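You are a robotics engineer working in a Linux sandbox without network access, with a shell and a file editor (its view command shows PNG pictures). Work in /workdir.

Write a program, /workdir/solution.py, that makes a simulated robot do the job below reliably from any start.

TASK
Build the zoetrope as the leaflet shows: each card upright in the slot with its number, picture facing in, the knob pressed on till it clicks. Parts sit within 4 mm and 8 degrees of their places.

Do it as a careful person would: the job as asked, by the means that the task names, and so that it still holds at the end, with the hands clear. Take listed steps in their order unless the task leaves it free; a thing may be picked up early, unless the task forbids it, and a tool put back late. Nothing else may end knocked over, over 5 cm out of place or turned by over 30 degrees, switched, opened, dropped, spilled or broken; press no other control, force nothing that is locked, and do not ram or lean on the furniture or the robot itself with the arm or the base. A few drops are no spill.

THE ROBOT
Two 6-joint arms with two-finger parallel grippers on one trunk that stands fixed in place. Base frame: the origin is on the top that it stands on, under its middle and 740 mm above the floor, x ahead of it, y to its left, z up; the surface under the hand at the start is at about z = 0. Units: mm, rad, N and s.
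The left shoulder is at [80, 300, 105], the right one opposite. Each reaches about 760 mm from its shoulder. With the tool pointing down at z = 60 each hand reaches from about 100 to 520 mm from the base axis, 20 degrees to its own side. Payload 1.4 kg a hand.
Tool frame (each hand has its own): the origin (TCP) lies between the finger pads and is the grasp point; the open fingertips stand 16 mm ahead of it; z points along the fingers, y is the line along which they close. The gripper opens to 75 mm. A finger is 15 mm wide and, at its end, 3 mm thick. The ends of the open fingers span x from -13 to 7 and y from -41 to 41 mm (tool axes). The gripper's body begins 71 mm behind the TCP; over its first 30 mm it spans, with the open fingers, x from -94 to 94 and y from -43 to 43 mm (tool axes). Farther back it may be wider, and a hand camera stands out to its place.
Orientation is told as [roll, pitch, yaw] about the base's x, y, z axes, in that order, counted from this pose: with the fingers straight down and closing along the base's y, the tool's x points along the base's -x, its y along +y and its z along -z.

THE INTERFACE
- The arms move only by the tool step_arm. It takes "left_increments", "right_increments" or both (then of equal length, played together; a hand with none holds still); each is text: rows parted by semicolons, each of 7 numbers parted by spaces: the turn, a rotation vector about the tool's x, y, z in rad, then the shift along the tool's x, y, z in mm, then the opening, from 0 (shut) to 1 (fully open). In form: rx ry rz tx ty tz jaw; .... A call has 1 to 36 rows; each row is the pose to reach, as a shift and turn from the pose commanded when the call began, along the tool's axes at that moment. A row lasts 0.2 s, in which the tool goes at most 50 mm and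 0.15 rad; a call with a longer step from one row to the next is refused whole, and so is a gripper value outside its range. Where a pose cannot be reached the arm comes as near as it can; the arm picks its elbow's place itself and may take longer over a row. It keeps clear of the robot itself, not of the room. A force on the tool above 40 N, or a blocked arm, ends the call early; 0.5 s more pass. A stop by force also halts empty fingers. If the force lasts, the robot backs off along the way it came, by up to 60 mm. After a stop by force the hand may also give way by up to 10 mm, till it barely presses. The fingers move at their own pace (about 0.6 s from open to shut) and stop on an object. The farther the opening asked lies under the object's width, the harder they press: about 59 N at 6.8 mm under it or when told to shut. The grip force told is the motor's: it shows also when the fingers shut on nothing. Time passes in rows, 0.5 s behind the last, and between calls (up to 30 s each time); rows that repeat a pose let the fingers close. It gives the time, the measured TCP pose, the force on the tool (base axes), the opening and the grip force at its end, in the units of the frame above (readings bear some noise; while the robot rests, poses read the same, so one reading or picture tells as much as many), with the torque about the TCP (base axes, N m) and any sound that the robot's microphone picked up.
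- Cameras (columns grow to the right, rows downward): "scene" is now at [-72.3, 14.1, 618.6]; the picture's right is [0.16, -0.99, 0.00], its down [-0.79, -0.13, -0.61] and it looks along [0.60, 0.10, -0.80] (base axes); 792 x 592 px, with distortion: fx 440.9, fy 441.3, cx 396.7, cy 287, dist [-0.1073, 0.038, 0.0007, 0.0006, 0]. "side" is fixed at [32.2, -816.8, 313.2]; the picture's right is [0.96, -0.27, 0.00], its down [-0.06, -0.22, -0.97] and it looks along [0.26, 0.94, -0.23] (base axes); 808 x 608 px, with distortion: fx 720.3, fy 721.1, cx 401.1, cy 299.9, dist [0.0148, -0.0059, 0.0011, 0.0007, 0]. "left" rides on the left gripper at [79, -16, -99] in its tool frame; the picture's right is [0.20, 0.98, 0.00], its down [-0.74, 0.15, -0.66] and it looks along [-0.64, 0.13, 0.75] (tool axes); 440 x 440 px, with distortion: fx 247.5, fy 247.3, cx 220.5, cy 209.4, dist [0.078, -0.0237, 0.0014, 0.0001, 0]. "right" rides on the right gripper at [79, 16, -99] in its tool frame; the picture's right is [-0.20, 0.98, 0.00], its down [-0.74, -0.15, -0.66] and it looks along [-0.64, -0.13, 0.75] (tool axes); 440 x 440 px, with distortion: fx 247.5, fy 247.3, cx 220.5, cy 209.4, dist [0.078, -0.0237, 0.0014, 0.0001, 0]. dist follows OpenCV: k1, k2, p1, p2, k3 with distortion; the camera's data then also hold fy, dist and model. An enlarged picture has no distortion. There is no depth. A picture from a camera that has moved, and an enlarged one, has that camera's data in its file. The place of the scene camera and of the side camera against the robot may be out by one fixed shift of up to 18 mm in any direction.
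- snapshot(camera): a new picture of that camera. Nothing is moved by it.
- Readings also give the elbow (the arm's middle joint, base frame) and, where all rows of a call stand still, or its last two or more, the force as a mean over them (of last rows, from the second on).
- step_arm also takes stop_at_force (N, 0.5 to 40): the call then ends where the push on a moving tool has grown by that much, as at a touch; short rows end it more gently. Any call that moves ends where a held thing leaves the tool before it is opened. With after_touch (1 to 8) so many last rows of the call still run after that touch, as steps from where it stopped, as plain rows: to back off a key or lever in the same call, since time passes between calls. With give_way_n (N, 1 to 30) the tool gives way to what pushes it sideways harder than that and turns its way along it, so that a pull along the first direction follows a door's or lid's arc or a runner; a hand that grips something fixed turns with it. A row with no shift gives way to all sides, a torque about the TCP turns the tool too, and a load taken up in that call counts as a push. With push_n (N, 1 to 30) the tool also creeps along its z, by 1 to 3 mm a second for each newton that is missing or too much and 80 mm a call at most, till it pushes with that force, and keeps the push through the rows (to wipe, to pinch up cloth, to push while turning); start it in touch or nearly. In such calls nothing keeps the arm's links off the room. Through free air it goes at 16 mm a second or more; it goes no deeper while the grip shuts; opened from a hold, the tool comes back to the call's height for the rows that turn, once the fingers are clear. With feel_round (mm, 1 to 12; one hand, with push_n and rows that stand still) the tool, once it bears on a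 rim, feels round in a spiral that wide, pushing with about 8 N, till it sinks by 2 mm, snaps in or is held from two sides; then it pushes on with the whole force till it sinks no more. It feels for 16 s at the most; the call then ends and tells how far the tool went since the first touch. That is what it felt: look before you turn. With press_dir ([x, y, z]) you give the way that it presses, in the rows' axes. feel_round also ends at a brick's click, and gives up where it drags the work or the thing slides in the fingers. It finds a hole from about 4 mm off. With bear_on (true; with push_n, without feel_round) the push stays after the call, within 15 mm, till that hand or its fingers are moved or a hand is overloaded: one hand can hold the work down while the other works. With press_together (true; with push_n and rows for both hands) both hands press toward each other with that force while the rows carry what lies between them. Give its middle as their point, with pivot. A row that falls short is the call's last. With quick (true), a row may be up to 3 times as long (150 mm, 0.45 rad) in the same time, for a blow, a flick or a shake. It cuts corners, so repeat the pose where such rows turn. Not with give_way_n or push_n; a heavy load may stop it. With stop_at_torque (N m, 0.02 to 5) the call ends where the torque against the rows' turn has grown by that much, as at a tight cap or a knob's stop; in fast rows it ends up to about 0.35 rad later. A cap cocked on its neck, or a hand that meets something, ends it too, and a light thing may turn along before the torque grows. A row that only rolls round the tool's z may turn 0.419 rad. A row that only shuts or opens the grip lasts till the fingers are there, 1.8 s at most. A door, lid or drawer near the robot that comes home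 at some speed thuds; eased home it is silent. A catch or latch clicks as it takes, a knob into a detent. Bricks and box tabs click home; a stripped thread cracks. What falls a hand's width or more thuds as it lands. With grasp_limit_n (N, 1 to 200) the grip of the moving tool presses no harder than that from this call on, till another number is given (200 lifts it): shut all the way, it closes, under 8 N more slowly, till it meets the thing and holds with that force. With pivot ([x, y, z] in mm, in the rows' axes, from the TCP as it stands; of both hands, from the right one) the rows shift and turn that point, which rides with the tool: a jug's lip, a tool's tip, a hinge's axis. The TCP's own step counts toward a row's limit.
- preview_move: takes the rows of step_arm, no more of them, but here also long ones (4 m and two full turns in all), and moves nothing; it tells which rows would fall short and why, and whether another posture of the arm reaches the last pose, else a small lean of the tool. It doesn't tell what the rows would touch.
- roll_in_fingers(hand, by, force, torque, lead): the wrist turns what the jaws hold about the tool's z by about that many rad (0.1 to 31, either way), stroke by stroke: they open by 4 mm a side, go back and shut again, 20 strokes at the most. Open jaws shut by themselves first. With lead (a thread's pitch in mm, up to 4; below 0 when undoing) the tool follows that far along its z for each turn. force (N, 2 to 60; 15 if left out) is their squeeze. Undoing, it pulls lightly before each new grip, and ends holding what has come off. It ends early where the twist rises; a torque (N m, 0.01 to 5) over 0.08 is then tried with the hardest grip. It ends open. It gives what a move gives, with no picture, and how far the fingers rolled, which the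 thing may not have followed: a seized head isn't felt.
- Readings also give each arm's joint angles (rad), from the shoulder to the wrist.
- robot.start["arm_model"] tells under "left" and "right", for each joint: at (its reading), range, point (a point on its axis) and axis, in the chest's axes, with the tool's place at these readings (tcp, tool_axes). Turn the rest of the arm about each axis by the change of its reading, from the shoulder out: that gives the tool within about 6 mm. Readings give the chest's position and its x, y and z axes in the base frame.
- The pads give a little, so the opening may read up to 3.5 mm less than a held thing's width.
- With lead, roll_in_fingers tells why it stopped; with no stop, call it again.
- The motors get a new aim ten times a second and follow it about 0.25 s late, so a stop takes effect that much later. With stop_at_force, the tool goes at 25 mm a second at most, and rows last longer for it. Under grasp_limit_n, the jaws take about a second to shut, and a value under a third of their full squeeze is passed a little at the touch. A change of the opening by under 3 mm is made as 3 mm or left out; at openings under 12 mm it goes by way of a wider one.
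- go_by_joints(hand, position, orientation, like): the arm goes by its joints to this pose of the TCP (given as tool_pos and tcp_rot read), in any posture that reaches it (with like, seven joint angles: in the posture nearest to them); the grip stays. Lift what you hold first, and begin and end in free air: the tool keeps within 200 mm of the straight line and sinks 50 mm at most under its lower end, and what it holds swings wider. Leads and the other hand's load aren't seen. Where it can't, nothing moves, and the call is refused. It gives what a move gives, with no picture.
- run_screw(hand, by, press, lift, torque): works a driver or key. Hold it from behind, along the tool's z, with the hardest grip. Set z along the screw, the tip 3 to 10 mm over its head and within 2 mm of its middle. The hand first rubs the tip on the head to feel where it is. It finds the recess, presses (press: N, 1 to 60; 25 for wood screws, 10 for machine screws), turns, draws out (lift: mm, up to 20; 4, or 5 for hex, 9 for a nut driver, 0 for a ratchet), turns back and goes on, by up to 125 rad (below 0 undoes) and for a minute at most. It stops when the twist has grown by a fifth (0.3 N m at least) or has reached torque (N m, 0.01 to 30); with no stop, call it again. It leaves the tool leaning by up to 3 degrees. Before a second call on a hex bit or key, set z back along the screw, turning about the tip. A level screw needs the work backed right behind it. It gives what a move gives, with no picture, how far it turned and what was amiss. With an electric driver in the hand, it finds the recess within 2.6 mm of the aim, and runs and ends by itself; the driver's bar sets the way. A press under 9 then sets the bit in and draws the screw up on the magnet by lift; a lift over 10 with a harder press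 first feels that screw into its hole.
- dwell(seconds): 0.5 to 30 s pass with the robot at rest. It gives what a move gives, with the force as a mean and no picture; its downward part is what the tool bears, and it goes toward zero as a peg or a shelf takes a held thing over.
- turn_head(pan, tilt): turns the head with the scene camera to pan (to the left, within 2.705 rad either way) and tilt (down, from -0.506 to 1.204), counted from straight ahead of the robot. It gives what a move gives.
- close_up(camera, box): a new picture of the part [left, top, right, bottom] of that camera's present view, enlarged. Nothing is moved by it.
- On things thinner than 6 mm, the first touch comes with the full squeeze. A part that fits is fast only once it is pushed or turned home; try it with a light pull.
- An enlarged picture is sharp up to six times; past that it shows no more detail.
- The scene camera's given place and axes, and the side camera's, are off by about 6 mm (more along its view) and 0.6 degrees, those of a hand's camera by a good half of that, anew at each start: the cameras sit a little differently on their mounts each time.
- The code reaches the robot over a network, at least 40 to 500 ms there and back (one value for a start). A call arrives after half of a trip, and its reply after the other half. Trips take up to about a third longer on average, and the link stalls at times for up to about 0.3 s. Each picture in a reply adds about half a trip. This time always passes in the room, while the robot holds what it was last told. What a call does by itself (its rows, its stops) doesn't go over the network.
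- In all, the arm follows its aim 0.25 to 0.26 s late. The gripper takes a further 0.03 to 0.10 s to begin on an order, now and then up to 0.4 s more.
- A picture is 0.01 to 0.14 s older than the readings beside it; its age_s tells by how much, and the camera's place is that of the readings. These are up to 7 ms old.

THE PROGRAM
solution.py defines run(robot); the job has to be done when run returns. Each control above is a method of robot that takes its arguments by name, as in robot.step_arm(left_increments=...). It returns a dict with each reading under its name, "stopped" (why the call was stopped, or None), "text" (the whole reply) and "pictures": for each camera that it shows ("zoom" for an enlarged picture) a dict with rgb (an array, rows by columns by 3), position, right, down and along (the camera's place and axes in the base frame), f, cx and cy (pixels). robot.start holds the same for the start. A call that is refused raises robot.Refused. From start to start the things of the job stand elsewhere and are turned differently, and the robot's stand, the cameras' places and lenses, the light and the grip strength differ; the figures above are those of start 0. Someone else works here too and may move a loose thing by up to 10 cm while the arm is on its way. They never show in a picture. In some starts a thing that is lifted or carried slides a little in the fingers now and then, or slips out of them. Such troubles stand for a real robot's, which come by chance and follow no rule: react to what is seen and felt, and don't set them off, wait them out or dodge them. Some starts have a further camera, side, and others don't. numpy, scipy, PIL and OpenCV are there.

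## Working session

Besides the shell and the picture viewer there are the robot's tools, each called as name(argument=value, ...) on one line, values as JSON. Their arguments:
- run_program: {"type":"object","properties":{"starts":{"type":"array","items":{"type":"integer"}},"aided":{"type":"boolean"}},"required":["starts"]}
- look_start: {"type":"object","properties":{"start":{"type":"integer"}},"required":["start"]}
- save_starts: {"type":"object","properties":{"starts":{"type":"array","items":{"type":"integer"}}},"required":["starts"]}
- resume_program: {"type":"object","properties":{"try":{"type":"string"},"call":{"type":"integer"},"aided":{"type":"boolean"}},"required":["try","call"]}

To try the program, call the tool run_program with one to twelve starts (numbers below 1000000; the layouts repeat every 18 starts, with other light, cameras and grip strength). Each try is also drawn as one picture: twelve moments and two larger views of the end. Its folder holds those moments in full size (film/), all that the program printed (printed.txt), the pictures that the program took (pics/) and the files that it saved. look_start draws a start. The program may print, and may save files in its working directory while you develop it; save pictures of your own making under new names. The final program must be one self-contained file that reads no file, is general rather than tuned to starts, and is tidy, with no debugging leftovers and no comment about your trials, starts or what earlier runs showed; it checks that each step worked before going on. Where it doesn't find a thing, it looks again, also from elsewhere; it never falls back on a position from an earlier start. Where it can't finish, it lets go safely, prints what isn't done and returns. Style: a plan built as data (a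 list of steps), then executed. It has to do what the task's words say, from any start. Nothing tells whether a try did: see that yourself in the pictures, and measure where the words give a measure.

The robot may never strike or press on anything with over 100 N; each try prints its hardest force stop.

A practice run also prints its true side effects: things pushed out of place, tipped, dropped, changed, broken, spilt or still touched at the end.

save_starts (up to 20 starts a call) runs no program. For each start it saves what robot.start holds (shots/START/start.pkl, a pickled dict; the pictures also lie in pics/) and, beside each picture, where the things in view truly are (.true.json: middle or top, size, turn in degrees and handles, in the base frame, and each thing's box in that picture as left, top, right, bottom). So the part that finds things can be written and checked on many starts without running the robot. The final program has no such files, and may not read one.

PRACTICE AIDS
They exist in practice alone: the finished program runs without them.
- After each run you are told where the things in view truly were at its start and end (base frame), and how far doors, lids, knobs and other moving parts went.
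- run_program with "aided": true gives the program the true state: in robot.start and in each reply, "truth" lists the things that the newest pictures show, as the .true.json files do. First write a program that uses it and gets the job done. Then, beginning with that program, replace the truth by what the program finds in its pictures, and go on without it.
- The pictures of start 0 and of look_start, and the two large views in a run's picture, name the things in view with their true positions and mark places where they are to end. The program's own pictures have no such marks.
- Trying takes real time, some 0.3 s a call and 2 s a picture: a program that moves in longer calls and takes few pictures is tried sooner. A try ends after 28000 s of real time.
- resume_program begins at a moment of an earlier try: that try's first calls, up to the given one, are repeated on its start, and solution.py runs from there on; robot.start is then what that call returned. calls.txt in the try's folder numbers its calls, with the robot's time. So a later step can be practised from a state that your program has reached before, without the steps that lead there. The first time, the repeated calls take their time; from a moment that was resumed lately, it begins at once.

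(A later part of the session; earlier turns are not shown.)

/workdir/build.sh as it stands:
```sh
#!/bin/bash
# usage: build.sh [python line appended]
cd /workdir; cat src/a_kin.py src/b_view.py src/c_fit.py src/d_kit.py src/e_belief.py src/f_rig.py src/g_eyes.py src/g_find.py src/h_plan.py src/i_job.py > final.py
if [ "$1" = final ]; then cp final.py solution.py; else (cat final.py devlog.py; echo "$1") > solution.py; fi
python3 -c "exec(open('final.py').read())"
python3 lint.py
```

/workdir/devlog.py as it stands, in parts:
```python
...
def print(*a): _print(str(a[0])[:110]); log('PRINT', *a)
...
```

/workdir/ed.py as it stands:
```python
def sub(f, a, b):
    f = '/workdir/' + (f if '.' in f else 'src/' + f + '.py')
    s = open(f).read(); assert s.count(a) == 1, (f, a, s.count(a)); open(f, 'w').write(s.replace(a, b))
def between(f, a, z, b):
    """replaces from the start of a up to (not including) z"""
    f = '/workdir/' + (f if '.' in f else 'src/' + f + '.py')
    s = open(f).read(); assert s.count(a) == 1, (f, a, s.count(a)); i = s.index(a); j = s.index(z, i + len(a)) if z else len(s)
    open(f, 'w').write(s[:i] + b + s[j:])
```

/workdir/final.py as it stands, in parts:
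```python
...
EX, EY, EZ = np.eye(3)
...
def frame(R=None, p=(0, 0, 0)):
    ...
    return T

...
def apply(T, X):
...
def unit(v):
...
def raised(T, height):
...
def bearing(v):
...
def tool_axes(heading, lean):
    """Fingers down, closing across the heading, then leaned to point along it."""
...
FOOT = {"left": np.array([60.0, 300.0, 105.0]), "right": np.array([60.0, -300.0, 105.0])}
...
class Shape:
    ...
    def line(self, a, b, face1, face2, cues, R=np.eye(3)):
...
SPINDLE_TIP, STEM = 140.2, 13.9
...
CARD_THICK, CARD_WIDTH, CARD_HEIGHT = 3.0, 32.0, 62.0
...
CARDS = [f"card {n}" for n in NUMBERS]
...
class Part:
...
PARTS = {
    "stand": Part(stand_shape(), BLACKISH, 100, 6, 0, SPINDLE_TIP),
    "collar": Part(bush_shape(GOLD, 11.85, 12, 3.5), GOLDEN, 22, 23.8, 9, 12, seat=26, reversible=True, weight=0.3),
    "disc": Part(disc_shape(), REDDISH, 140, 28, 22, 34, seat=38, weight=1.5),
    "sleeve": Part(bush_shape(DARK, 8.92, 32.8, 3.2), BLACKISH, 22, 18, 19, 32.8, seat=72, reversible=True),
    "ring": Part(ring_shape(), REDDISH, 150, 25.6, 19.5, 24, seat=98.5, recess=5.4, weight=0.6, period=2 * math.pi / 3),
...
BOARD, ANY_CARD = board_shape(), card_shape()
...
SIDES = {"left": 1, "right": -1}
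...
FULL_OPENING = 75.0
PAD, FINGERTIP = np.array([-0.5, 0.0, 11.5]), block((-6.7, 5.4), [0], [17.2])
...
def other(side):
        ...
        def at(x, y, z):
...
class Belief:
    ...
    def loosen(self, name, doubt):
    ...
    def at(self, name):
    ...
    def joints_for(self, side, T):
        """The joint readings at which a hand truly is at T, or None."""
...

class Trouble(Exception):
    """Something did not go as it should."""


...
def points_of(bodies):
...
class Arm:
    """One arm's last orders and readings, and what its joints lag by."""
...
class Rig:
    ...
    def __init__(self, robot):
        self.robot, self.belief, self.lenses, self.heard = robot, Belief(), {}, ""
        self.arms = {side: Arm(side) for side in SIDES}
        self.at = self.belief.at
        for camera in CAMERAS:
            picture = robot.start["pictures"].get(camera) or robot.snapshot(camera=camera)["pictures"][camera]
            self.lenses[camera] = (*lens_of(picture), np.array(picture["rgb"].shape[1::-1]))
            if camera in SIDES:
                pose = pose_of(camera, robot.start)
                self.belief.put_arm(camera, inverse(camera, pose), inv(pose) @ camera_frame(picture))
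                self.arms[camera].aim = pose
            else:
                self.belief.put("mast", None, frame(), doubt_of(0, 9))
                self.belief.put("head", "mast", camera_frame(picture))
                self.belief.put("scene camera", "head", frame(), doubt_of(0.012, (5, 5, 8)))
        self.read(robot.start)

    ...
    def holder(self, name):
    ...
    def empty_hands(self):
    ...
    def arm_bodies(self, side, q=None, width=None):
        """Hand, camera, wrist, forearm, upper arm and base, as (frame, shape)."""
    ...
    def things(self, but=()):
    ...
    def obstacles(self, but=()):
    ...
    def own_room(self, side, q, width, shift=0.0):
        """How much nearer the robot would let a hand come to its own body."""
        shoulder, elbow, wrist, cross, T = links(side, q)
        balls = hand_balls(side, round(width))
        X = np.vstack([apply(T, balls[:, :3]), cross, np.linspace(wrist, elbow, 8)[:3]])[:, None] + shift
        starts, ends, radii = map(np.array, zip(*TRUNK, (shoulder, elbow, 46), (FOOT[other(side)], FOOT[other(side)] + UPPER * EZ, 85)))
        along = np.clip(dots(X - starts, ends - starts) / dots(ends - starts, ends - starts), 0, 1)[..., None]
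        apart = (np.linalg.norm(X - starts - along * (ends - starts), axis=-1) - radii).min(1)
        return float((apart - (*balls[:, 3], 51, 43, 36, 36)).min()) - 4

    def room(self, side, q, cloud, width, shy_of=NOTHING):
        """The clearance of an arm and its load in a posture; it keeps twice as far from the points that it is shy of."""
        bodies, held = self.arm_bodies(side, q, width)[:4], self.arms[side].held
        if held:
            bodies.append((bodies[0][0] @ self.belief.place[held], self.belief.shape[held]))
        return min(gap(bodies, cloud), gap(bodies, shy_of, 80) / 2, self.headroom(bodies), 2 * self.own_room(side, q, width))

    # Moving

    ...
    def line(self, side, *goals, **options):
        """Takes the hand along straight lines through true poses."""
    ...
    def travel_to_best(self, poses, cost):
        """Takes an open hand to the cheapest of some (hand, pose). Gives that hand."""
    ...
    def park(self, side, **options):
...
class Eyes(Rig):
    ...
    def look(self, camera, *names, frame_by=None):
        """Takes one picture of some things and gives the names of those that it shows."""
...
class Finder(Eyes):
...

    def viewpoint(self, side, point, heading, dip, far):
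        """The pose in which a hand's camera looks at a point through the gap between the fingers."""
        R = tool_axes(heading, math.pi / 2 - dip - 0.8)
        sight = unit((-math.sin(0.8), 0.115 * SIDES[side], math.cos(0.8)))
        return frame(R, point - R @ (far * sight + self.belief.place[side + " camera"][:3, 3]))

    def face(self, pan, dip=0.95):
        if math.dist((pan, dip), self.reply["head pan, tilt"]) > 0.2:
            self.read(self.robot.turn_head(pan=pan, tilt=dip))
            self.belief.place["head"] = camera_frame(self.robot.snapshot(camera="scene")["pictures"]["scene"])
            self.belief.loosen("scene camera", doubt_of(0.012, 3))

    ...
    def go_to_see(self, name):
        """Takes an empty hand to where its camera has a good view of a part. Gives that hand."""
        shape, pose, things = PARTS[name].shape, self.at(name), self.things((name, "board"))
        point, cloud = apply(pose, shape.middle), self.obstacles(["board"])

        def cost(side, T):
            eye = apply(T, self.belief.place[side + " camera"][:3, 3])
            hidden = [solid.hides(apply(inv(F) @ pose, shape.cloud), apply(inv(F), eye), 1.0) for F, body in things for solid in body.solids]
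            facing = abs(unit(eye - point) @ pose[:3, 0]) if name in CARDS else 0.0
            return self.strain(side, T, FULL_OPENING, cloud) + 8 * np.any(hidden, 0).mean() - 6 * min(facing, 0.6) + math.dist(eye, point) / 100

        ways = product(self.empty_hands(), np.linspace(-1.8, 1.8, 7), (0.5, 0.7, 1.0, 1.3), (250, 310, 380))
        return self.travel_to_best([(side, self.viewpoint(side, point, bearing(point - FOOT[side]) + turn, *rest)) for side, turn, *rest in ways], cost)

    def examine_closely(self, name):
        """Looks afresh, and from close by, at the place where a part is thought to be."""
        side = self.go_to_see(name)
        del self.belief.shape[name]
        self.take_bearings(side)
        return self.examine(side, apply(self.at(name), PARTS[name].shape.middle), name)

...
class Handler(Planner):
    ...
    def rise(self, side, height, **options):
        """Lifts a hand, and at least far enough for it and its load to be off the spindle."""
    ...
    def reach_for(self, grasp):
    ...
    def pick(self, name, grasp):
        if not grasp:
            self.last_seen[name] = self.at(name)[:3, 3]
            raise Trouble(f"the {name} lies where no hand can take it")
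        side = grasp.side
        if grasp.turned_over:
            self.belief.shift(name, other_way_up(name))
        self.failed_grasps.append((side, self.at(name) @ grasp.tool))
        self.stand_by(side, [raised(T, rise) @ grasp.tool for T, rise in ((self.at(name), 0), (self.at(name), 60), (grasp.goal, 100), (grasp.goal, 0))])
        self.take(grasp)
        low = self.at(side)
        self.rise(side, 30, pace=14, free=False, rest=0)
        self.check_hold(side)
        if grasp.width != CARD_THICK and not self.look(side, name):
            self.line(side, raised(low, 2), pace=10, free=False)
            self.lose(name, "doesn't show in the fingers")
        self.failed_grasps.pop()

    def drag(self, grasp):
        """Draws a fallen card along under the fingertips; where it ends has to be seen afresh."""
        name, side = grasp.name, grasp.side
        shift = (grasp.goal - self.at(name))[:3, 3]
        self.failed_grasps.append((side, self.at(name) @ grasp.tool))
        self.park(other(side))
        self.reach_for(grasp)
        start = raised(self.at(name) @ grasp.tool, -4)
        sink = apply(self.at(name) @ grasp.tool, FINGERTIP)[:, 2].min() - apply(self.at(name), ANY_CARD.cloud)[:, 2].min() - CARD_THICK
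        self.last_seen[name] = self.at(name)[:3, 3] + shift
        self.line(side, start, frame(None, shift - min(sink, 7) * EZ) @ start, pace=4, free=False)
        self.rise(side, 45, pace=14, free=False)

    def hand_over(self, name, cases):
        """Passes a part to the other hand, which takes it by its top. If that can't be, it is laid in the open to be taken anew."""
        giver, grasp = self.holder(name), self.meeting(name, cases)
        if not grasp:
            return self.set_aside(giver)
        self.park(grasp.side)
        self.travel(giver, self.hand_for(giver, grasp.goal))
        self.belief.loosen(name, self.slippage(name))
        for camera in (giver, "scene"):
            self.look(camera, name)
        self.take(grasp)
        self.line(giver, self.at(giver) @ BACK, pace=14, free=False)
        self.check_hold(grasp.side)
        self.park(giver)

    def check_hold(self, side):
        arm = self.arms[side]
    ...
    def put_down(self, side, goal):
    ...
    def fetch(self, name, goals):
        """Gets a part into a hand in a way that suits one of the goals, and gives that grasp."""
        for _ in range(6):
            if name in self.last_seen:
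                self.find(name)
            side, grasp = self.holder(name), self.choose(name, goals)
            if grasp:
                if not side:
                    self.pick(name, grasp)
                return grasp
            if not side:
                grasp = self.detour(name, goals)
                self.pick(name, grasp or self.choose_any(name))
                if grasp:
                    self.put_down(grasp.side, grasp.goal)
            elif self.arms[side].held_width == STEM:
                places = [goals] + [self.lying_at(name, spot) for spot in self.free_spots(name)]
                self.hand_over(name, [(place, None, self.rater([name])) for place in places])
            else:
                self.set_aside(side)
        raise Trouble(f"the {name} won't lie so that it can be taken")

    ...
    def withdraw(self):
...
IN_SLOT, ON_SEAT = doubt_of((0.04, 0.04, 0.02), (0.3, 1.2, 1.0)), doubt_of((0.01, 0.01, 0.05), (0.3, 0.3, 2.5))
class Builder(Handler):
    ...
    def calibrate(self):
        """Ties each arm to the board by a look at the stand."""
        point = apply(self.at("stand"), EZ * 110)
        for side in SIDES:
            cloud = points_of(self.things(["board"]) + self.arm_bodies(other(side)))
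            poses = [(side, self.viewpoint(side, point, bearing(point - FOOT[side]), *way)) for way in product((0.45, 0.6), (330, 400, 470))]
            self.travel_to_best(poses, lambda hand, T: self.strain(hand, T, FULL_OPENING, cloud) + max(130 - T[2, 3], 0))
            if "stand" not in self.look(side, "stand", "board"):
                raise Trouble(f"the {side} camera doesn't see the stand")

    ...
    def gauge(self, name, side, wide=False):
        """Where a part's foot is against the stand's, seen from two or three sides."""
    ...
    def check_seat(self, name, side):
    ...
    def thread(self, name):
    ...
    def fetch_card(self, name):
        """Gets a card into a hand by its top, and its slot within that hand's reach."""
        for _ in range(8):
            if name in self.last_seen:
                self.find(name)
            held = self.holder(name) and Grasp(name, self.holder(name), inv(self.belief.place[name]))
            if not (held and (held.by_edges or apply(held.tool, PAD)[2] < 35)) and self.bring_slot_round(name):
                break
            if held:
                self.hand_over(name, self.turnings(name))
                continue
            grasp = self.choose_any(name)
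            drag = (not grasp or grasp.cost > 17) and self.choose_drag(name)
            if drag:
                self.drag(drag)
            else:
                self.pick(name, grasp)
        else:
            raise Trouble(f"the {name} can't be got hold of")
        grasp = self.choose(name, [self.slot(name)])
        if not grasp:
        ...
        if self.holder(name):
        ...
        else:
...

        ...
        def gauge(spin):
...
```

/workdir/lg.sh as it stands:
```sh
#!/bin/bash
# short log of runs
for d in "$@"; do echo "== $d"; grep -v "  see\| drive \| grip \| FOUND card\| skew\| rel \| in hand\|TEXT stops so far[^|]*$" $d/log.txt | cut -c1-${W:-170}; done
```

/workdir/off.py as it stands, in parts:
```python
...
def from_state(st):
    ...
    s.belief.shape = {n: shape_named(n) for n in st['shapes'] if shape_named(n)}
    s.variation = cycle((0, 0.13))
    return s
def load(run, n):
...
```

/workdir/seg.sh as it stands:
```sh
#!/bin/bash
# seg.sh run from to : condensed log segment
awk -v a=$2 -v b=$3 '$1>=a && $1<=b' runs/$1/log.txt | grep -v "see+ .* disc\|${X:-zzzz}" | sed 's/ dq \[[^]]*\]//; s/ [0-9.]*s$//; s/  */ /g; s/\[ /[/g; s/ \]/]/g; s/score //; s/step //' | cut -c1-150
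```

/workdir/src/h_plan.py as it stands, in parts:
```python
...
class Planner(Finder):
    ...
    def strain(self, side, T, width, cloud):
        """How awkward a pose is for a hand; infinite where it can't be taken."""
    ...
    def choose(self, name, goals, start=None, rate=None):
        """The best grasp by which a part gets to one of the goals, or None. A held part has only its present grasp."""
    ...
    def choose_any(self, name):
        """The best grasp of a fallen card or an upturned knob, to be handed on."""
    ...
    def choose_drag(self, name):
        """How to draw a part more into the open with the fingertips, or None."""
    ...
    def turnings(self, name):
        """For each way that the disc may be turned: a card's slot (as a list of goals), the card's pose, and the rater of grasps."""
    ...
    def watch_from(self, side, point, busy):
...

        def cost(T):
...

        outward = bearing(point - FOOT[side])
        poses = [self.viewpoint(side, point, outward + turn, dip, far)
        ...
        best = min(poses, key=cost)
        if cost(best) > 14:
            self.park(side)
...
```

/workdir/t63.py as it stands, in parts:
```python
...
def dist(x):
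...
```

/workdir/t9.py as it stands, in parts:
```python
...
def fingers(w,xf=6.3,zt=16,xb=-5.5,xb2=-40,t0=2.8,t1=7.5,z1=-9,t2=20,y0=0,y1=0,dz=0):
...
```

```bash
cd /workdir && cat > e1.py <<'E'
from ed import *
between('i_job', '''            side, grasp = self.holder(name), self.choose(name, goals)''', '''            elif self.arms[side].held_width == STEM''', '''            side, grasp = self.holder(name), self.choose(name, goals)
            if not side:
                detour = not grasp and self.detour(name, goals)
                self.pick_or_drag(name, grasp or detour or self.choose_any(name))
                if self.holder(name) and grasp:
                    return grasp
                if self.holder(name) and detour:
                    self.put_down(detour.side, detour.goal)
            elif grasp:
                return grasp
''')
between('i_job', '''            if held:
                self.hand_over(name, self.turnings''', '''        else:
            raise Trouble(f"the {name} can't be got''', '''            if held:
                self.hand_over(name, self.turnings(name))
            else:
                self.pick_or_drag(name, self.choose_any(name))
''')
sub('i_job', '''        if not grasp:
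            self.last_seen[name] = self.at(name)[:3, 3]
            raise Trouble(f"the {name} lies where no hand can take it")
''', '')
sub('i_job', '''        self.failed_grasps.pop()
''', '''        self.failed_grasps.pop()
        self.spare_room = SPARE_ROOM
''')
between('i_job', '''    def drag(self, grasp):''', '''    def hand_over''', '''    def drag(self, grasp):
        """Draws a part along under the fingertips; where it ends has to be seen afresh."""
        name, side = grasp.name, grasp.side
        shift = (grasp.goal - self.at(name))[:3, 3]
        self.failed_grasps.append((side, self.at(name) @ grasp.tool))
        self.park(other(side))
        self.reach_for(grasp)
        start = raised(self.at(name) @ grasp.tool, -4)
        self.last_seen[name] = self.at(name)[:3, 3] + shift
        if name in CARDS:
            tip, foot = (apply(self.at(name), X)[:, 2].min() for X in (apply(grasp.tool, FINGERTIP), ANY_CARD.cloud))
            shift[2] -= min(tip - foot - CARD_THICK, 7)
        self.line(side, start, frame(None, shift) @ start, pace=4, free=False)
        self.rise(side, 45, pace=14, free=False)

    def pick_or_drag(self, name, grasp):
        """Picks a part up, unless there is no grasp or only an awkward one and it can be drawn into the open."""
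        awkward = not grasp or grasp.cost > (17 if name in CARDS else 27)
        drag = awkward and self.belief.parent[name] != "stand" and self.choose_drag(name)
        if drag:
            self.drag(drag)
        elif grasp:
            self.pick(name, grasp)
        else:
            self.last_seen[name], self.spare_room = self.at(name)[:3, 3], self.spare_room - 3
            self.withdraw()
            raise Trouble(f"the {name} lies where no hand can take it")

''')
sub('f_rig', '''36, 36)).min()) - 4
''', '''36, 36)).min()) - self.spare_room
''')
sub('f_rig', '''        self.arms = {side: Arm(side) for side in SIDES}
''', '''        self.arms, self.spare_room = {side: Arm(side) for side in SIDES}, SPARE_ROOM
''')
sub('f_rig', '''

class Trouble''', '''SPARE_ROOM = 4.0


class Trouble''')
between('i_job', '''            poses = [(side, self.viewpoint(side, point, bearing(point - FOOT[side]), *way))''', '''            if "stand" not in self.look(side''',
'''            poses = self.viewpoints([side], point, (-0.6, 0, 0.6), (0.45, 0.6), (270, 330, 400, 470))
            self.travel_to_best(poses, lambda hand, T: self.strain(hand, T, FULL_OPENING, cloud) + max(130 - T[2, 3], 0) + 200 / math.dist(T[:3, 3], point))
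''')
between('g_find', '''    def viewpoint(self''', '''    def face(''', '''    def viewpoints(self, sides, point, turns, dips, distances):
        """Hands and poses in which their cameras look at a point through the gap between the fingers."""
        poses = []
        for side, turn, dip, far in product(sides, turns, dips, distances):
            R = tool_axes(bearing(point - FOOT[side]) + turn, math.pi / 2 - dip - 0.8)
            sight = unit((-math.sin(0.8), 0.115 * SIDES[side], math.cos(0.8)))
            poses.append((side, frame(R, point - R @ (far * sight + self.belief.place[side + " camera"][:3, 3]))))
        return poses

''')
between('g_find', '''        ways = product(self.empty_hands()''', '''
    def examine_closely''', '''        poses = self.viewpoints(self.empty_hands(), point, np.linspace(-1.8, 1.8, 7), (0.5, 0.7, 1.0, 1.3), (250, 310, 380))
        return self.travel_to_best(poses, cost)
''')
between('h_plan', '''        outward = bearing(point - FOOT[side])''', '''        if cost(best) > 14''', '''        best = min((T for _, T in self.viewpoints([side], point, (-0.6, -0.3, 0, 0.3, 0.6), (0.35, 0.55), (290, 350, 420))), key=cost)
''')
sub('off.py', '''    s.variation =''', '''    s.spare_room = 4; s.variation =''')
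E
python3 e1.py; ./build.sh ""; cat > t74.py <<'E'
from off import *
for run in ('024_start10','024_start13','024_start12','023_start6'):
    s=from_state(pickle.load(open(f'runs/{run}/state_3.pkl','rb')))
    point = apply(s.at("stand"), EZ * 110)
    for side in SIDES:
        cloud = points_of(s.things(["board"]) + s.arm_bodies(other(side)))
        ways=list(product((-0.6, 0, 0.6), (0.45, 0.6), (270, 330, 400, 470)))
        poses = s.viewpoints([side], point, (-0.6, 0, 0.6), (0.45, 0.6), (270, 330, 400, 470))
        c=[s.strain(h, T, FULL_OPENING, cloud) + max(130 - T[2, 3], 0) + 200 / math.dist(T[:3, 3], point) for h,T in poses]
        print(run,side,np.isfinite(c).sum(),[(ways[k],round(float(c[k]),1)) for k in np.argsort(c)[:3]])
        s.belief.joints[side]=s.belief.joints_for(side,poses[np.argmin(c)][1])
E
python3 t74.py; ./seg.sh 024_start14 150 168 | grep -v "see.* stand" | cut -c1-110
```

```text
2492 lines; longest 156
024_start10 left 4 [((0, 0.45, 270), 2.7), ((0.6, 0.45, 270), 3.2), ((-0.6, 0.45, 270), 3.2)]
024_start10 right 2 [((0, 0.45, 400), 3.4), ((0, 0.45, 330), 3.8), ((-0.6, 0.45, 270), inf)]
024_start13 left 8 [((0, 0.45, 330), 2.3), ((0, 0.45, 270), 2.4), ((-0.6, 0.45, 270), 2.8)]
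024_start13 right 9 [((0, 0.45, 270), 2.4), ((0, 0.45, 330), 2.5), ((0.6, 0.45, 270), 2.8)]
024_start12 left 9 [((0, 0.45, 330), 2.3), ((0, 0.45, 270), 2.4), ((-0.6, 0.45, 270), 2.8)]
024_start12 right 6 [((0, 0.45, 330), 2.2), ((0, 0.45, 270), 2.4), ((0.6, 0.45, 270), 2.8)]
023_start6 left 3 [((0, 0.45, 330), 2.5), ((0, 0.45, 400), 2.8), ((0, 0.45, 270), 3.0)]
023_start6 right 5 [((0, 0.45, 270), 2.6), ((0.6, 0.45, 270), 3.0), ((0, 0.45, 330), 3.5)]
150 see right sleeve 0.93/0.92 n 116 sur 0.0 [-0.1 -0.1 0.1] [-0.2 -0. 0.1]
150 in hand [0.4 -0.1 -1.3] r[0.1 0.3 -0.1]
151 drive right by [192.3 44.7 148.7] short [-0.6 -0.5 -1.1] F [-2.9, -2.9, -1.1] w 17.0
152 drive left by [158.4 -398.7 -50.9] short [1.4 1.1 1.4] F [3.5, 0.0, 2.1] w 75.0
153 see right sleeve 0.76/0.74 n 114 sur 1.1 [1.3 0.8 0.3] [-0.1 -0. 0.]
154 see left sleeve 0.55/0.53 n 125 sur 2.6 [2.3 0.4 -0.] [-1.1 -0.1 -0.1]
154 rel sleeve [-0.7 2. 160.5] r[-0.6 0.3 0.] 0.49
155 drive right by [0.5 -2. -17.4] short [-0.1 0.7 1.2] F [-0.1, -0.5, 2.9] w 17.0
156 see right sleeve 0.86/0.84 n 111 sur 0.5 [-0.2 -0. 0.] [0.4 0.1 -0.]
157 see left sleeve 0.75/0.73 n 114 sur 0.9 [-0. 0.3 0.3] [0. -0.6 -0.]
157 rel sleeve [0. 0. 142.3] r[0.3 -0.3 0.] 0.34
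158 drive right by [0.1 0.2 -12.1] short [1.6 -0.8 -0.5] F [-1.2, -1.2, 1.0] w 17.0
159 see right sleeve 0.83/0.81 n 90 sur 0.4 [-0.2 -0. 0.] [0.2 0.2 -0.]
160 see left sleeve 0.66/0.63 n 114 sur 1.3 [0.2 0.8 0.1] [-0.1 -0.6 0.]
160 rel sleeve [-0.3 -0.1 130.5] r[0.2 -0.4 -0.] 0.29
161 drive right by [0.3 0.5 -30.5] short [1.4 -0.1 0.3] F [1.6, 0.2, 2.8] w 17.0
162 see right sleeve 0.79/0.67 n 89 sur 1.3 [-0.4 -0.1 -0.] [0.3 0.3 -0.]
163 see left sleeve 0.70/0.63 n 91 sur 4.8 [1.4 -4.2 -1.] [0.3 0.3 -0.]
163 rel sleeve [-0.5 -0.3 99.3] r[0.2 0.1 0.] 0.24
164 drive right by [0.3 0.7 -24.3] short [0.1 -0.4 1.5] F [-1.6, -1.2, 2.1] w 17.0
165 grip right 30.0 -> 29.9 0.1
166 drive right by [0.3 -0.7 59.9] short [-0.3 -0.3 -1.1] F [-1.1, 0.9, -3.7] w 29.9
167 see right sleeve 0.87/0.86 n 108 sur 32.5 [1.5 3.6 -2.7] [-0.3 0.5 -0.2]
167 see+ right sleeve 0.87/0.86 n 108 sur 13.9 [1.4 3.6 -2.7] [-0.4 0.7 -0.1]
167 rel sleeve [-0.6 1. 68.9] r[-0.7 -0.1 0.] 0.51
167 PRINT put the sleeve on the spindle: the sleeve is not down on its seat
168 drive right by [0.2 -0.5 35.] short [-0.5 0.7 0.4] F [-0.1, 0.8, -2.6] w 29.9
168 PICK sleeve left cost 4.8 lean 40 at [365. 29.5 78.4] q [-0.7 0.1 2. 0.5 0.1 0.1] to [365.6 28.4 81.5] [-0
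```

```bash
cd /workdir && cat > e1.py <<'E'
from ed import *
between('i_job', '''    def check_seat(self''', '''    def thread(''', '''    def check_seat(self, name, side):
        for camera in (side, other(side)):
            if -5 < self.gauge(name, camera, wide=True)[2] - PARTS[name].seat < 2.5:
                return
            self.belief.loosen(name, ON_SEAT)
        raise Trouble(f"the {name} is not down on its seat")

''')
between('i_job', '''        point = apply(self.at("stand"), EZ * 110)
        for side in SIDES:''', '''            if "stand" not in self.look(side''',
'''        point, cloud = apply(self.at("stand"), EZ * 110), self.obstacles(["board"])

        def cost(side, T):
            return self.strain(side, T, FULL_OPENING, cloud) + max(130 - T[2, 3], 0) + 250 / math.dist(T[:3, 3], point)

        for side in SIDES:
            self.travel_to_best(self.viewpoints([side], point, (-0.6, 0, 0.6), (0.45, 0.6), (270, 330, 400, 470)), cost)
''')
E
python3 e1.py; ./build.sh "SKIP=[*range(8,21),24]; DROPS={'11':dict(collar=.5,sleeve=.6,washer=.5,knob=.5),'9':dict(disc=.4,ring=.5,washer=.9,knob=.9)}.get(os.getcwd().split('start')[-1],{})"
```

```text
2497 lines; longest 152
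```

run_program(starts=[10,12,11,9], aided=true)

```text
start 10: the program ran to its end; ended at 384 s after 270 calls; force stops 0; side effects: none; picture: runs/025_start10/film.png
truly, at the start (base frame, mm): bearing collar middle [139.0, 412.0, 6.0], turned 115.0 degrees; slotted disc middle [216.0, 593.0, 27.0], turned -53.0 degrees; spacer sleeve middle [493.0, 554.0, 26.0], turned -36.0 degrees; picture card middle [260.0, 95.0, 41.0], turned -90.0 degrees; picture card middle [260.0, 23.0, 41.0], turned -90.0 degrees; picture card middle [260.0, -49.0, 41.0], turned -90.0 degrees; picture card middle [260.0, -121.0, 41.0], turned -90.0 degrees; picture card middle [355.0, 95.0, 41.0], turned -90.0 degrees; picture card middle [355.0, 23.0, 41.0], turned -90.0 degrees; picture card middle [355.0, -49.0, 41.0], turned -90.0 degrees; picture card middle [355.0, -121.0, 41.0], turned -90.0 degrees; picture card middle [450.0, 95.0, 41.0], turned -90.0 degrees; picture card middle [450.0, 23.0, 41.0], turned -90.0 degrees; picture card middle [450.0, -49.0, 41.0], turned -90.0 degrees; picture card middle [450.0, -121.0, 41.0], turned -90.0 degrees; top ring middle [435.0, 420.0, 22.0], turned -90.0 degrees
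truly, at the end (base frame, mm): bearing collar middle [360.0, 230.0, 42.0], turned 1.0 degrees; slotted disc middle [360.0, 230.0, 65.0], turned -135.0 degrees; spacer sleeve middle [360.0, 230.0, 98.0], turned -80.0 degrees; picture card middle [260.0, 95.0, 41.0], turned -90.0 degrees; picture card middle [260.0, 23.0, 41.0], turned -90.0 degrees; picture card middle [260.0, -49.0, 41.0], turned -90.0 degrees; picture card middle [260.0, -121.0, 41.0], turned -90.0 degrees; picture card middle [355.0, 95.0, 41.0], turned -90.0 degrees; picture card middle [355.0, 23.0, 41.0], turned -90.0 degrees; picture card middle [355.0, -49.0, 41.0], turned -90.0 degrees; picture card middle [355.0, -121.0, 41.0], turned -90.0 degrees; picture card middle [450.0, 95.0, 41.0], turned -90.0 degrees; picture card middle [450.0, 23.0, 41.0], turned -90.0 degrees; picture card middle [450.0, -49.0, 41.0], turned -90.0 degrees; picture card middle [450.0, -121.0, 41.0], turned -90.0 degrees; top ring middle [360.0, 230.0, 120.0], turned -135.0 degrees

start 12: the program ran to its end; ended at 247 s after 219 calls; force stops 0; side effects: none; picture: runs/025_start12/film.png
truly, at the start (base frame, mm): bearing collar middle [192.0, 217.0, 12.0], turned 28.0 degrees; slotted disc middle [290.0, 335.0, 27.0], turned -90.0 degrees; spacer sleeve middle [401.0, 354.0, 26.0], turned 116.0 degrees; picture card middle [260.0, -105.0, 41.0], turned -90.0 degrees; picture card middle [260.0, -177.0, 41.0], turned -90.0 degrees; picture card middle [260.0, -249.0, 41.0], turned -90.0 degrees; picture card middle [260.0, -321.0, 41.0], turned -90.0 degrees; picture card middle [355.0, -105.0, 41.0], turned -90.0 degrees; picture card middle [355.0, -177.0, 41.0], turned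 -90.0 degrees; picture card middle [355.0, -249.0, 41.0], turned -90.0 degrees; picture card middle [355.0, -321.0, 41.0], turned -90.0 degrees; picture card middle [450.0, -105.0, 41.0], turned -90.0 degrees; picture card middle [450.0, -177.0, 41.0], turned -90.0 degrees; picture card middle [450.0, -249.0, 41.0], turned -90.0 degrees; picture card middle [450.0, -321.0, 41.0], turned -90.0 degrees; top ring middle [435.0, 220.0, 22.0], turned -90.0 degrees
truly, at the end (base frame, mm): bearing collar middle [360.0, 30.0, 42.0], turned 101.0 degrees; slotted disc middle [360.0, 30.0, 65.0], turned -165.0 degrees; spacer sleeve middle [360.0, 30.0, 98.0], turned 71.0 degrees; picture card middle [260.0, -105.0, 41.0], turned -90.0 degrees; picture card middle [260.0, -177.0, 41.0], turned -90.0 degrees; picture card middle [260.0, -249.0, 41.0], turned -90.0 degrees; picture card middle [260.0, -321.0, 41.0], turned -90.0 degrees; picture card middle [355.0, -105.0, 41.0], turned -90.0 degrees; picture card middle [355.0, -177.0, 41.0], turned -90.0 degrees; picture card middle [355.0, -249.0, 41.0], turned -90.0 degrees; picture card middle [355.0, -321.0, 41.0], turned -90.0 degrees; picture card middle [450.0, -105.0, 41.0], turned -90.0 degrees; picture card middle [450.0, -177.0, 41.0], turned -90.0 degrees; picture card middle [450.0, -249.0, 41.0], turned -90.0 degrees; picture card middle [450.0, -321.0, 41.0], turned -90.0 degrees; top ring middle [360.0, 30.0, 120.0], turned -165.0 degrees

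start 11: the program ran to its end; ended at 444 s after 310 calls; force stops 0; side effects: none; picture: runs/025_start11/film.png
truly, at the start (base frame, mm): bearing collar middle [216.0, 221.0, 16.0], turned 16.0 degrees; slotted disc middle [261.0, 432.0, 27.0], turned -144.0 degrees; spacer sleeve middle [550.0, 387.0, 9.0], turned 96.0 degrees; picture card middle [260.0, -105.0, 41.0], turned -90.0 degrees; picture card middle [260.0, -177.0, 41.0], turned -90.0 degrees; picture card middle [260.0, -249.0, 41.0], turned -90.0 degrees; picture card middle [260.0, -321.0, 41.0], turned -90.0 degrees; picture card middle [355.0, -105.0, 41.0], turned -90.0 degrees; picture card middle [355.0, -177.0, 41.0], turned -90.0 degrees; picture card middle [355.0, -249.0, 41.0], turned -90.0 degrees; picture card middle [355.0, -321.0, 41.0], turned -90.0 degrees; picture card middle [450.0, -105.0, 41.0], turned -90.0 degrees; picture card middle [450.0, -177.0, 41.0], turned -90.0 degrees; picture card middle [450.0, -249.0, 41.0], turned -90.0 degrees; picture card middle [450.0, -321.0, 41.0], turned -90.0 degrees; top ring middle [435.0, 220.0, 22.0], turned -90.0 degrees
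truly, at the end (base frame, mm): bearing collar middle [360.0, 30.0, 42.0], turned 14.0 degrees; slotted disc middle [360.0, 30.0, 65.0], turned 105.0 degrees; spacer sleeve middle [394.0, 82.0, 19.0], turned -117.0 degrees; picture card middle [260.0, -105.0, 41.0], turned -90.0 degrees; picture card middle [260.0, -177.0, 41.0], turned -90.0 degrees; picture card middle [260.0, -249.0, 41.0], turned -90.0 degrees; picture card middle [260.0, -321.0, 41.0], turned -90.0 degrees; picture card middle [355.0, -105.0, 41.0], turned -90.0 degrees; picture card middle [355.0, -177.0, 41.0], turned -90.0 degrees; picture card middle [355.0, -249.0, 41.0], turned -90.0 degrees; picture card middle [355.0, -321.0, 41.0], turned -90.0 degrees; picture card middle [450.0, -105.0, 41.0], turned -90.0 degrees; picture card middle [450.0, -177.0, 41.0], turned -90.0 degrees; picture card middle [450.0, -249.0, 41.0], turned -90.0 degrees; picture card middle [450.0, -321.0, 41.0], turned -90.0 degrees; top ring middle [435.0, 220.0, 22.0], turned -90.0 degrees
put the collar on the spindle: dropped on purpose
put the sleeve on the spindle: dropped on purpose
put the sleeve on the spindle: the sleeve lies where no hand can take it
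put the sleeve on the spindle: the sleeve lies where no hand can take it
put the sleeve on the spindle: the sleeve is not where it was
put the sleeve on the spindle: the sleeve is not where it was
put the sleeve on the spindle: the sleeve is not where it was
put the sleeve on the spindle: the sleeve is nowhere to be seen
put the sleeve on the spindle: the sleeve is not where it was
Not done: put the sleeve on the spindle; stand card 1 in its slot; stand card 2 in its slot; stand card 3 in i

start 9: the program ran to its end; ended at 799 s after 604 calls; force stops 0; side effects: none; picture: runs/025_start9/film.png
truly, at the start (base frame, mm): bearing collar middle [225.0, 249.0, 16.0], turned 12.0 degrees; slotted disc middle [344.0, 443.0, 26.0], turned -93.0 degrees; spacer sleeve middle [456.0, 323.0, 26.0], turned 98.0 degrees; picture card middle [260.0, -105.0, 41.0], turned -90.0 degrees; picture card middle [260.0, -177.0, 41.0], turned -90.0 degrees; picture card middle [260.0, -249.0, 41.0], turned -90.0 degrees; picture card middle [260.0, -321.0, 41.0], turned -90.0 degrees; picture card middle [355.0, -105.0, 41.0], turned -90.0 degrees; picture card middle [355.0, -177.0, 41.0], turned -90.0 degrees; picture card middle [355.0, -249.0, 41.0], turned -90.0 degrees; picture card middle [355.0, -321.0, 41.0], turned -90.0 degrees; picture card middle [450.0, -105.0, 41.0], turned -90.0 degrees; picture card middle [450.0, -177.0, 41.0], turned -90.0 degrees; picture card middle [450.0, -249.0, 41.0], turned -90.0 degrees; picture card middle [450.0, -321.0, 41.0], turned -90.0 degrees; top ring middle [435.0, 220.0, 22.0], turned -90.0 degrees
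truly, at the end (base frame, mm): bearing collar middle [360.0, 30.0, 42.0], turned -18.0 degrees; slotted disc middle [360.0, 30.0, 65.0], turned -180.0 degrees; spacer sleeve middle [360.0, 30.0, 98.0], turned 53.0 degrees; picture card middle [260.0, -105.0, 41.0], turned -90.0 degrees; picture card middle [260.0, -177.0, 41.0], turned -90.0 degrees; picture card middle [260.0, -249.0, 41.0], turned -90.0 degrees; picture card middle [260.0, -321.0, 41.0], turned -90.0 degrees; picture card middle [355.0, -105.0, 41.0], turned -90.0 degrees; picture card middle [355.0, -177.0, 41.0], turned -90.0 degrees; picture card middle [355.0, -249.0, 41.0], turned -90.0 degrees; picture card middle [355.0, -321.0, 41.0], turned -90.0 degrees; picture card middle [450.0, -105.0, 41.0], turned -90.0 degrees; picture card middle [450.0, -177.0, 41.0], turned -90.0 degrees; picture card middle [450.0, -249.0, 41.0], turned -90.0 degrees; picture card middle [450.0, -321.0, 41.0], turned -90.0 degrees; top ring middle [360.0, 30.0, 121.0], turned -60.0 degrees
put the disc on the spindle: the left arm stopped: stopped in row 8 (left hand): the held thing left the tool;
put the ring on the spindle: dropped on purpose
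put the washer on the spindle: dropped on purpose
put the washer on the spindle: the washer is not where it was
put the washer on the spindle: the washer is not where it was
put the washer on the spindle: the washer is nowhere to be seen
put the washer on the spindle: the washer lies where no hand can take it
put the washer on the spindle: the washer is nowhere to be seen
put the washer on the spindle: the washer is nowhere to be seen
put the washer on the spindle: the washer lies where no hand can take it
Not done: put the washer on the spindle; press the knob on till it clicks; check the finished zoetrope
```

```bash
cd /workdir; W=150 ./lg.sh runs/025_start{10,12,11,9} | grep -v "SAVED\| FOUND\|TEXT stopped\|STOPPED" | sed 's/ q \[.*\] to/ to/'
```

```text
== runs/025_start10
  0 CWD /workdir/runs/025_start10
 81 PICK collar left  cost 8.1 lean 20 at [144.8 415.1  -0.2] to [364.3 230.3  35.7] [-0.5  0.1  2.2  0.8  0.3 -1.8]
109 PICK disc left  cost 4.3 lean 30 at [221.9 596.2  10.3] to [362.3 230.5  48.4] [-0.2 -0.2  2.2  0.6 -0.1  0. ]
137 PICK sleeve left  cost 4.5 lean 30 at [498.2 554.1  10.5] to [362.  231.1  82.5] [-0.2 -0.2  2.1  0.7 -0.1 -0. ]
162 PICK ring left  cost 4.2 lean 30 at [439.9 420.7  10.1] to [362.  231.1 109. ] [-0.2 -0.2  2.   0.8 -0.1 -0. ]
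182 PICK washer left  cost 5.6 lean 15 at [255.8 344.6  12.3] to [362.1 231.  133. ] [-0.2  0.1  1.7  1.2 -0.1  0. ]
203 PICK knob left  cost 4.0 lean 160 at [148.1 347.9  25.8] to [148.1 347.9  85.8] [ 0.8 -0.2  2.2  1.4 -0.1  0.3]
210 MEET knob ('right', np.float64(11.6), '[235.2  -8.9 260.1] r[ 54.  -93.6 143.7]') 3s
229 PICK knob left  cost 4.4 lean 25 at [159.4 -25.1   0.9] to [362.2 230.8 141. ] [-0.2 -0.1  1.7  1.1 -0.1  0. ]
264 TEXT heard: snap ['stopped', 'text', 'heard', 'pictures']
270 END
== runs/025_start12
  0 CWD /workdir/runs/025_start12
 39 PICK collar left  cost 8.2 lean 30 at [201.1 216.2   8.2] to [367.   30.   35.6] [-0.4  0.4  1.8  0.9 -0.5  1.7]
 69 PICK disc left  cost 5.0 lean 30 at [298.6 333.2  10. ] to [368.5  28.   47.9] [-0.7  0.2  1.8  0.6 -0.  -0.1]
 95 PICK sleeve left  cost 4.4 lean 30 at [409.7 351.9  10.2] to [368.8  28.1  82.2] [-0.7  0.2  1.7  0.8 -0.  -0. ]
130 PICK ring left  cost 4.8 lean 30 at [443.4 217.9  10.1] to [368.4  28.2 108.6] [-0.7  0.2  1.6  0.9 -0.2 -0.3]
159 PICK washer left  cost 5.9 lean 25 at [260.7 139.2  11.9] to [368.5  28.4 132.5] [-0.7  0.3  1.4  1.  -0.  -0. ]
184 PICK knob right  cost 4.9 lean 35 at [150.5  90.3   0.1] to [368.4  28.6 140.5] [ 0.8  0.3  1.4  0.9  0.  -0. ]
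213 TEXT heard: snap ['stopped', 'text', 'heard', 'pictures']
219 END
== runs/025_start11
  0 CWD /workdir/runs/025_start11
 40 PICK collar right  cost 6.9 lean 40 at [209.  213.9   9.7] to [355.   23.6  35.5] [ 0.8  0.2  1.9  0.2 -0.  -0.1
 48 DROPPING collar 6 17
 49 TEXT heard: thud ['stopped', 'text', 'heard', 'pictures']
 49 PRINT put the collar on the spindle: dropped on purpose
 58 REFOUND collar [213.6 128.7  15.6] tilt 0 yaw -0 bearing collar [-7.4 -7.3 -0.4] 0 14.0
 58 PICK collar right  cost 6.8 lean 40 at [213.6 128.7   9.6] to [354.   22.5  35.4] [ 0.8  0.2  2.   0.2 -0.  -0.1
 82 PICK disc left  cost 4.9 lean 30 at [253.2 423.1  10.1] to [354.4  23.5  47.6] [-0.7  0.2  1.8  0.6 -0.  -0. ]
114 PICK sleeve left  cost 11.2 lean 105 at [523.4 385.2   8.5] to [223.  -19.1  18.6] [-1.1  0.4  1.8  0.7  0.   0.
126 DROPPING sleeve 15 30
127 TEXT heard: thud ['stopped', 'text', 'heard', 'pictures']
127 PRINT put the sleeve on the spindle: dropped on purpose
149 REFOUND sleeve [381.2  83.   21.7] tilt 87 yaw 150 spacer sleeve [-12.8   1.    2.7] 90 -117.0
152 REFOUND sleeve [383.3  80.3  18. ] tilt 90 yaw -26 spacer sleeve [-10.7  -1.7  -1. ] 90 -117.0
153 CLOSER sleeve [383.3  80.3  18. ] tilt 90 yaw -26 spacer sleeve [-10.7  -1.7  -1. ] 90 -117.0
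154 PRINT put the sleeve on the spindle: the sleeve lies where no hand can take it
158 REFOUND sleeve [  50.1 -405.2    8.7] tilt 90 yaw 15
161 CLOSER sleeve [  52.  -404.2    8.7] tilt 90 yaw 16
162 PRINT put the sleeve on the spindle: the sleeve lies where no hand can take it
176 REFOUND sleeve [ 216.5 -612.4   16. ] tilt 103 yaw 2
179 CLOSER sleeve [ 216.5 -612.4   16. ] tilt 103 yaw 2
181 PICK sleeve right  cost 6.3 lean 45 at [ 231.4 -606.8   20.1] to [349.9  30.7  82.1] [ 0.8  0.1  1.9  0.3 -0.  -
184 PRINT put the sleeve on the spindle: the sleeve is not where it was
202 REFOUND sleeve [ 193.1 -609.7   11.7] tilt 102 yaw 25
205 CLOSER sleeve [ 193.1 -609.7   11.7] tilt 102 yaw 25
207 PICK sleeve right  cost 7.8 lean 65 at [ 208.3 -604.8   15.6] to [350.4  30.7  82.1] [ 0.9 -0.   2.3 -0.3 -0.1 -
210 PRINT put the sleeve on the spindle: the sleeve is not where it was
230 REFOUND sleeve [ 526.9 -700.4   11.7] tilt 100 yaw 36
233 CLOSER sleeve [ 526.9 -700.4   11.7] tilt 100 yaw 36
235 DRAG sleeve right cost 16.8 at [-8.2 -3.   0.5] by [25.  0.  0.] tool z [ 0.2 -0.4 -0.9]
237 PRINT put the sleeve on the spindle: the sleeve is not where it was
287 PRINT put the sleeve on the spindle: the sleeve is nowhere to be seen
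301 REFOUND sleeve [ 480.  -733.6   10.5] tilt 98 yaw 34
304 CLOSER sleeve [ 480.  -733.6   10.5] tilt 98 yaw 34
306 DRAG sleeve right cost 12.1 at [-8.3 -0.1  0. ] by [25.  0.  0.] tool z [ 0.4 -0.2 -0.9]
308 PRINT put the sleeve on the spindle: the sleeve is not where it was
309 PRINT Not done: put the sleeve on the spindle; stand card 1 in its slot; stand card 2 in its slot; stand card 3 in its slot; stand card 4 in its s
310 END
== runs/025_start9
  0 CWD /workdir/runs/025_start9
 38 PICK collar right  cost 6.9 lean 45 at [230.3 252.3   9.4] to [368.8  35.   35.5] [ 0.8  0.2  2.   0.1 -0.   0. ]
 65 PICK disc left  cost 4.7 lean 35 at [348.1 446.    7.9] to [367.3  35.   47.3] [-0.7  0.1  1.9  0.5 -0.  -0. ]
 73 DROPPING disc 8 25
 74 TEXT heard: thud | stopped in row 8 (left hand): the held thing left the tool; the commanded pose is now the measured one ['stopped', 'text', 'hea
 74 PRINT put the disc on the spindle: the left arm stopped: stopped in row 8 (left hand): the held thing left the tool; the commanded pose is now the
 80 REFOUND disc [359.8 444.4  25.3] tilt 7 yaw -93 slotted disc [ 1.8  5.4 -0.7] 7 -93.0
 80 PICK disc left  cost 4.6 lean 35 at [359.8 442.4   8.4] to [365.5  34.9  47.3] [-0.7  0.1  1.9  0.5 -0.  -0.1]
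110 PICK sleeve left  cost 4.6 lean 30 at [457.1 328.3   9.4] to [364.4  34.6  81.6] [-0.7  0.2  1.7  0.7 -0.  -0. ]
139 PICK ring left  cost 5.0 lean 30 at [436.6 224.9   9.4] to [364.1  34.5 108.1] [-0.8  0.2  1.6  0.9  0.3  0.5]
147 DROPPING ring 6 17
148 TEXT heard: thud ['stopped', 'text', 'heard', 'pictures']
148 PRINT put the ring on the spindle: dropped on purpose
153 REFOUND ring [437.4 215.2  21.5] tilt 0 yaw -86 top ring [ 1.4  5.2 -0.5] 0 -86.0
153 PICK ring left  cost 4.9 lean 30 at [437.4 215.2   9.5] to [364.   34.4 108. ] [-0.8  0.2  1.6  0.9  0.2  0.5]
177 PICK washer left  cost 5.6 lean 25 at [254.5 144.2  12. ] to [363.9  34.6 132.3] [-0.7  0.3  1.5  1.  -0.  -0.1]
184 DROPPING washer 8 13
185 TEXT heard: thud ['stopped', 'text', 'heard', 'pictures']
185 PRINT put the washer on the spindle: dropped on purpose
224 REFOUND washer [512.8 -10.6  24.4] tilt 40 yaw 58
227 CLOSER washer [512.8 -10.6  24.4] tilt 40 yaw 58
227 PICK washer left  cost 10.5 lean 65 at [510.2 -10.9  21.6] to [363.8  34.7 132.3] [-0.7 -0.2  2.4 -0.1 -0.1 -0. 
231 PRINT put the washer on the spindle: the washer is not where it was
254 REFOUND washer [ 517.4 -326.2   19.5] tilt 90 yaw 46
257 CLOSER washer [ 517.8 -326.    19.5] tilt 90 yaw -129
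257 PICK washer right  cost 14.0 lean 90 at [ 521.1 -323.9   19.9] to [363.8  34.7 132.5] [ 0.9  0.   2.6 -1.  -0.1 
260 PRINT put the washer on the spindle: the washer is not where it was
349 PRINT put the washer on the spindle: the washer is nowhere to be seen
396 REFOUND washer [ 689.9 -782.5    9.7] tilt 90 yaw 53
399 PRINT put the washer on the spindle: the washer lies where no hand can take it
480 PRINT put the washer on the spindle: the washer is nowhere to be seen
558 PRINT put the washer on the spindle: the washer is nowhere to be seen
601 REFOUND washer [ 689.1 -780.6   10. ] tilt 90 yaw 53
604 PRINT put the washer on the spindle: the washer lies where no hand can take it
604 PRINT Not done: put the washer on the spindle; press the knob on till it clicks; check the finished zoetrope
604 END
```

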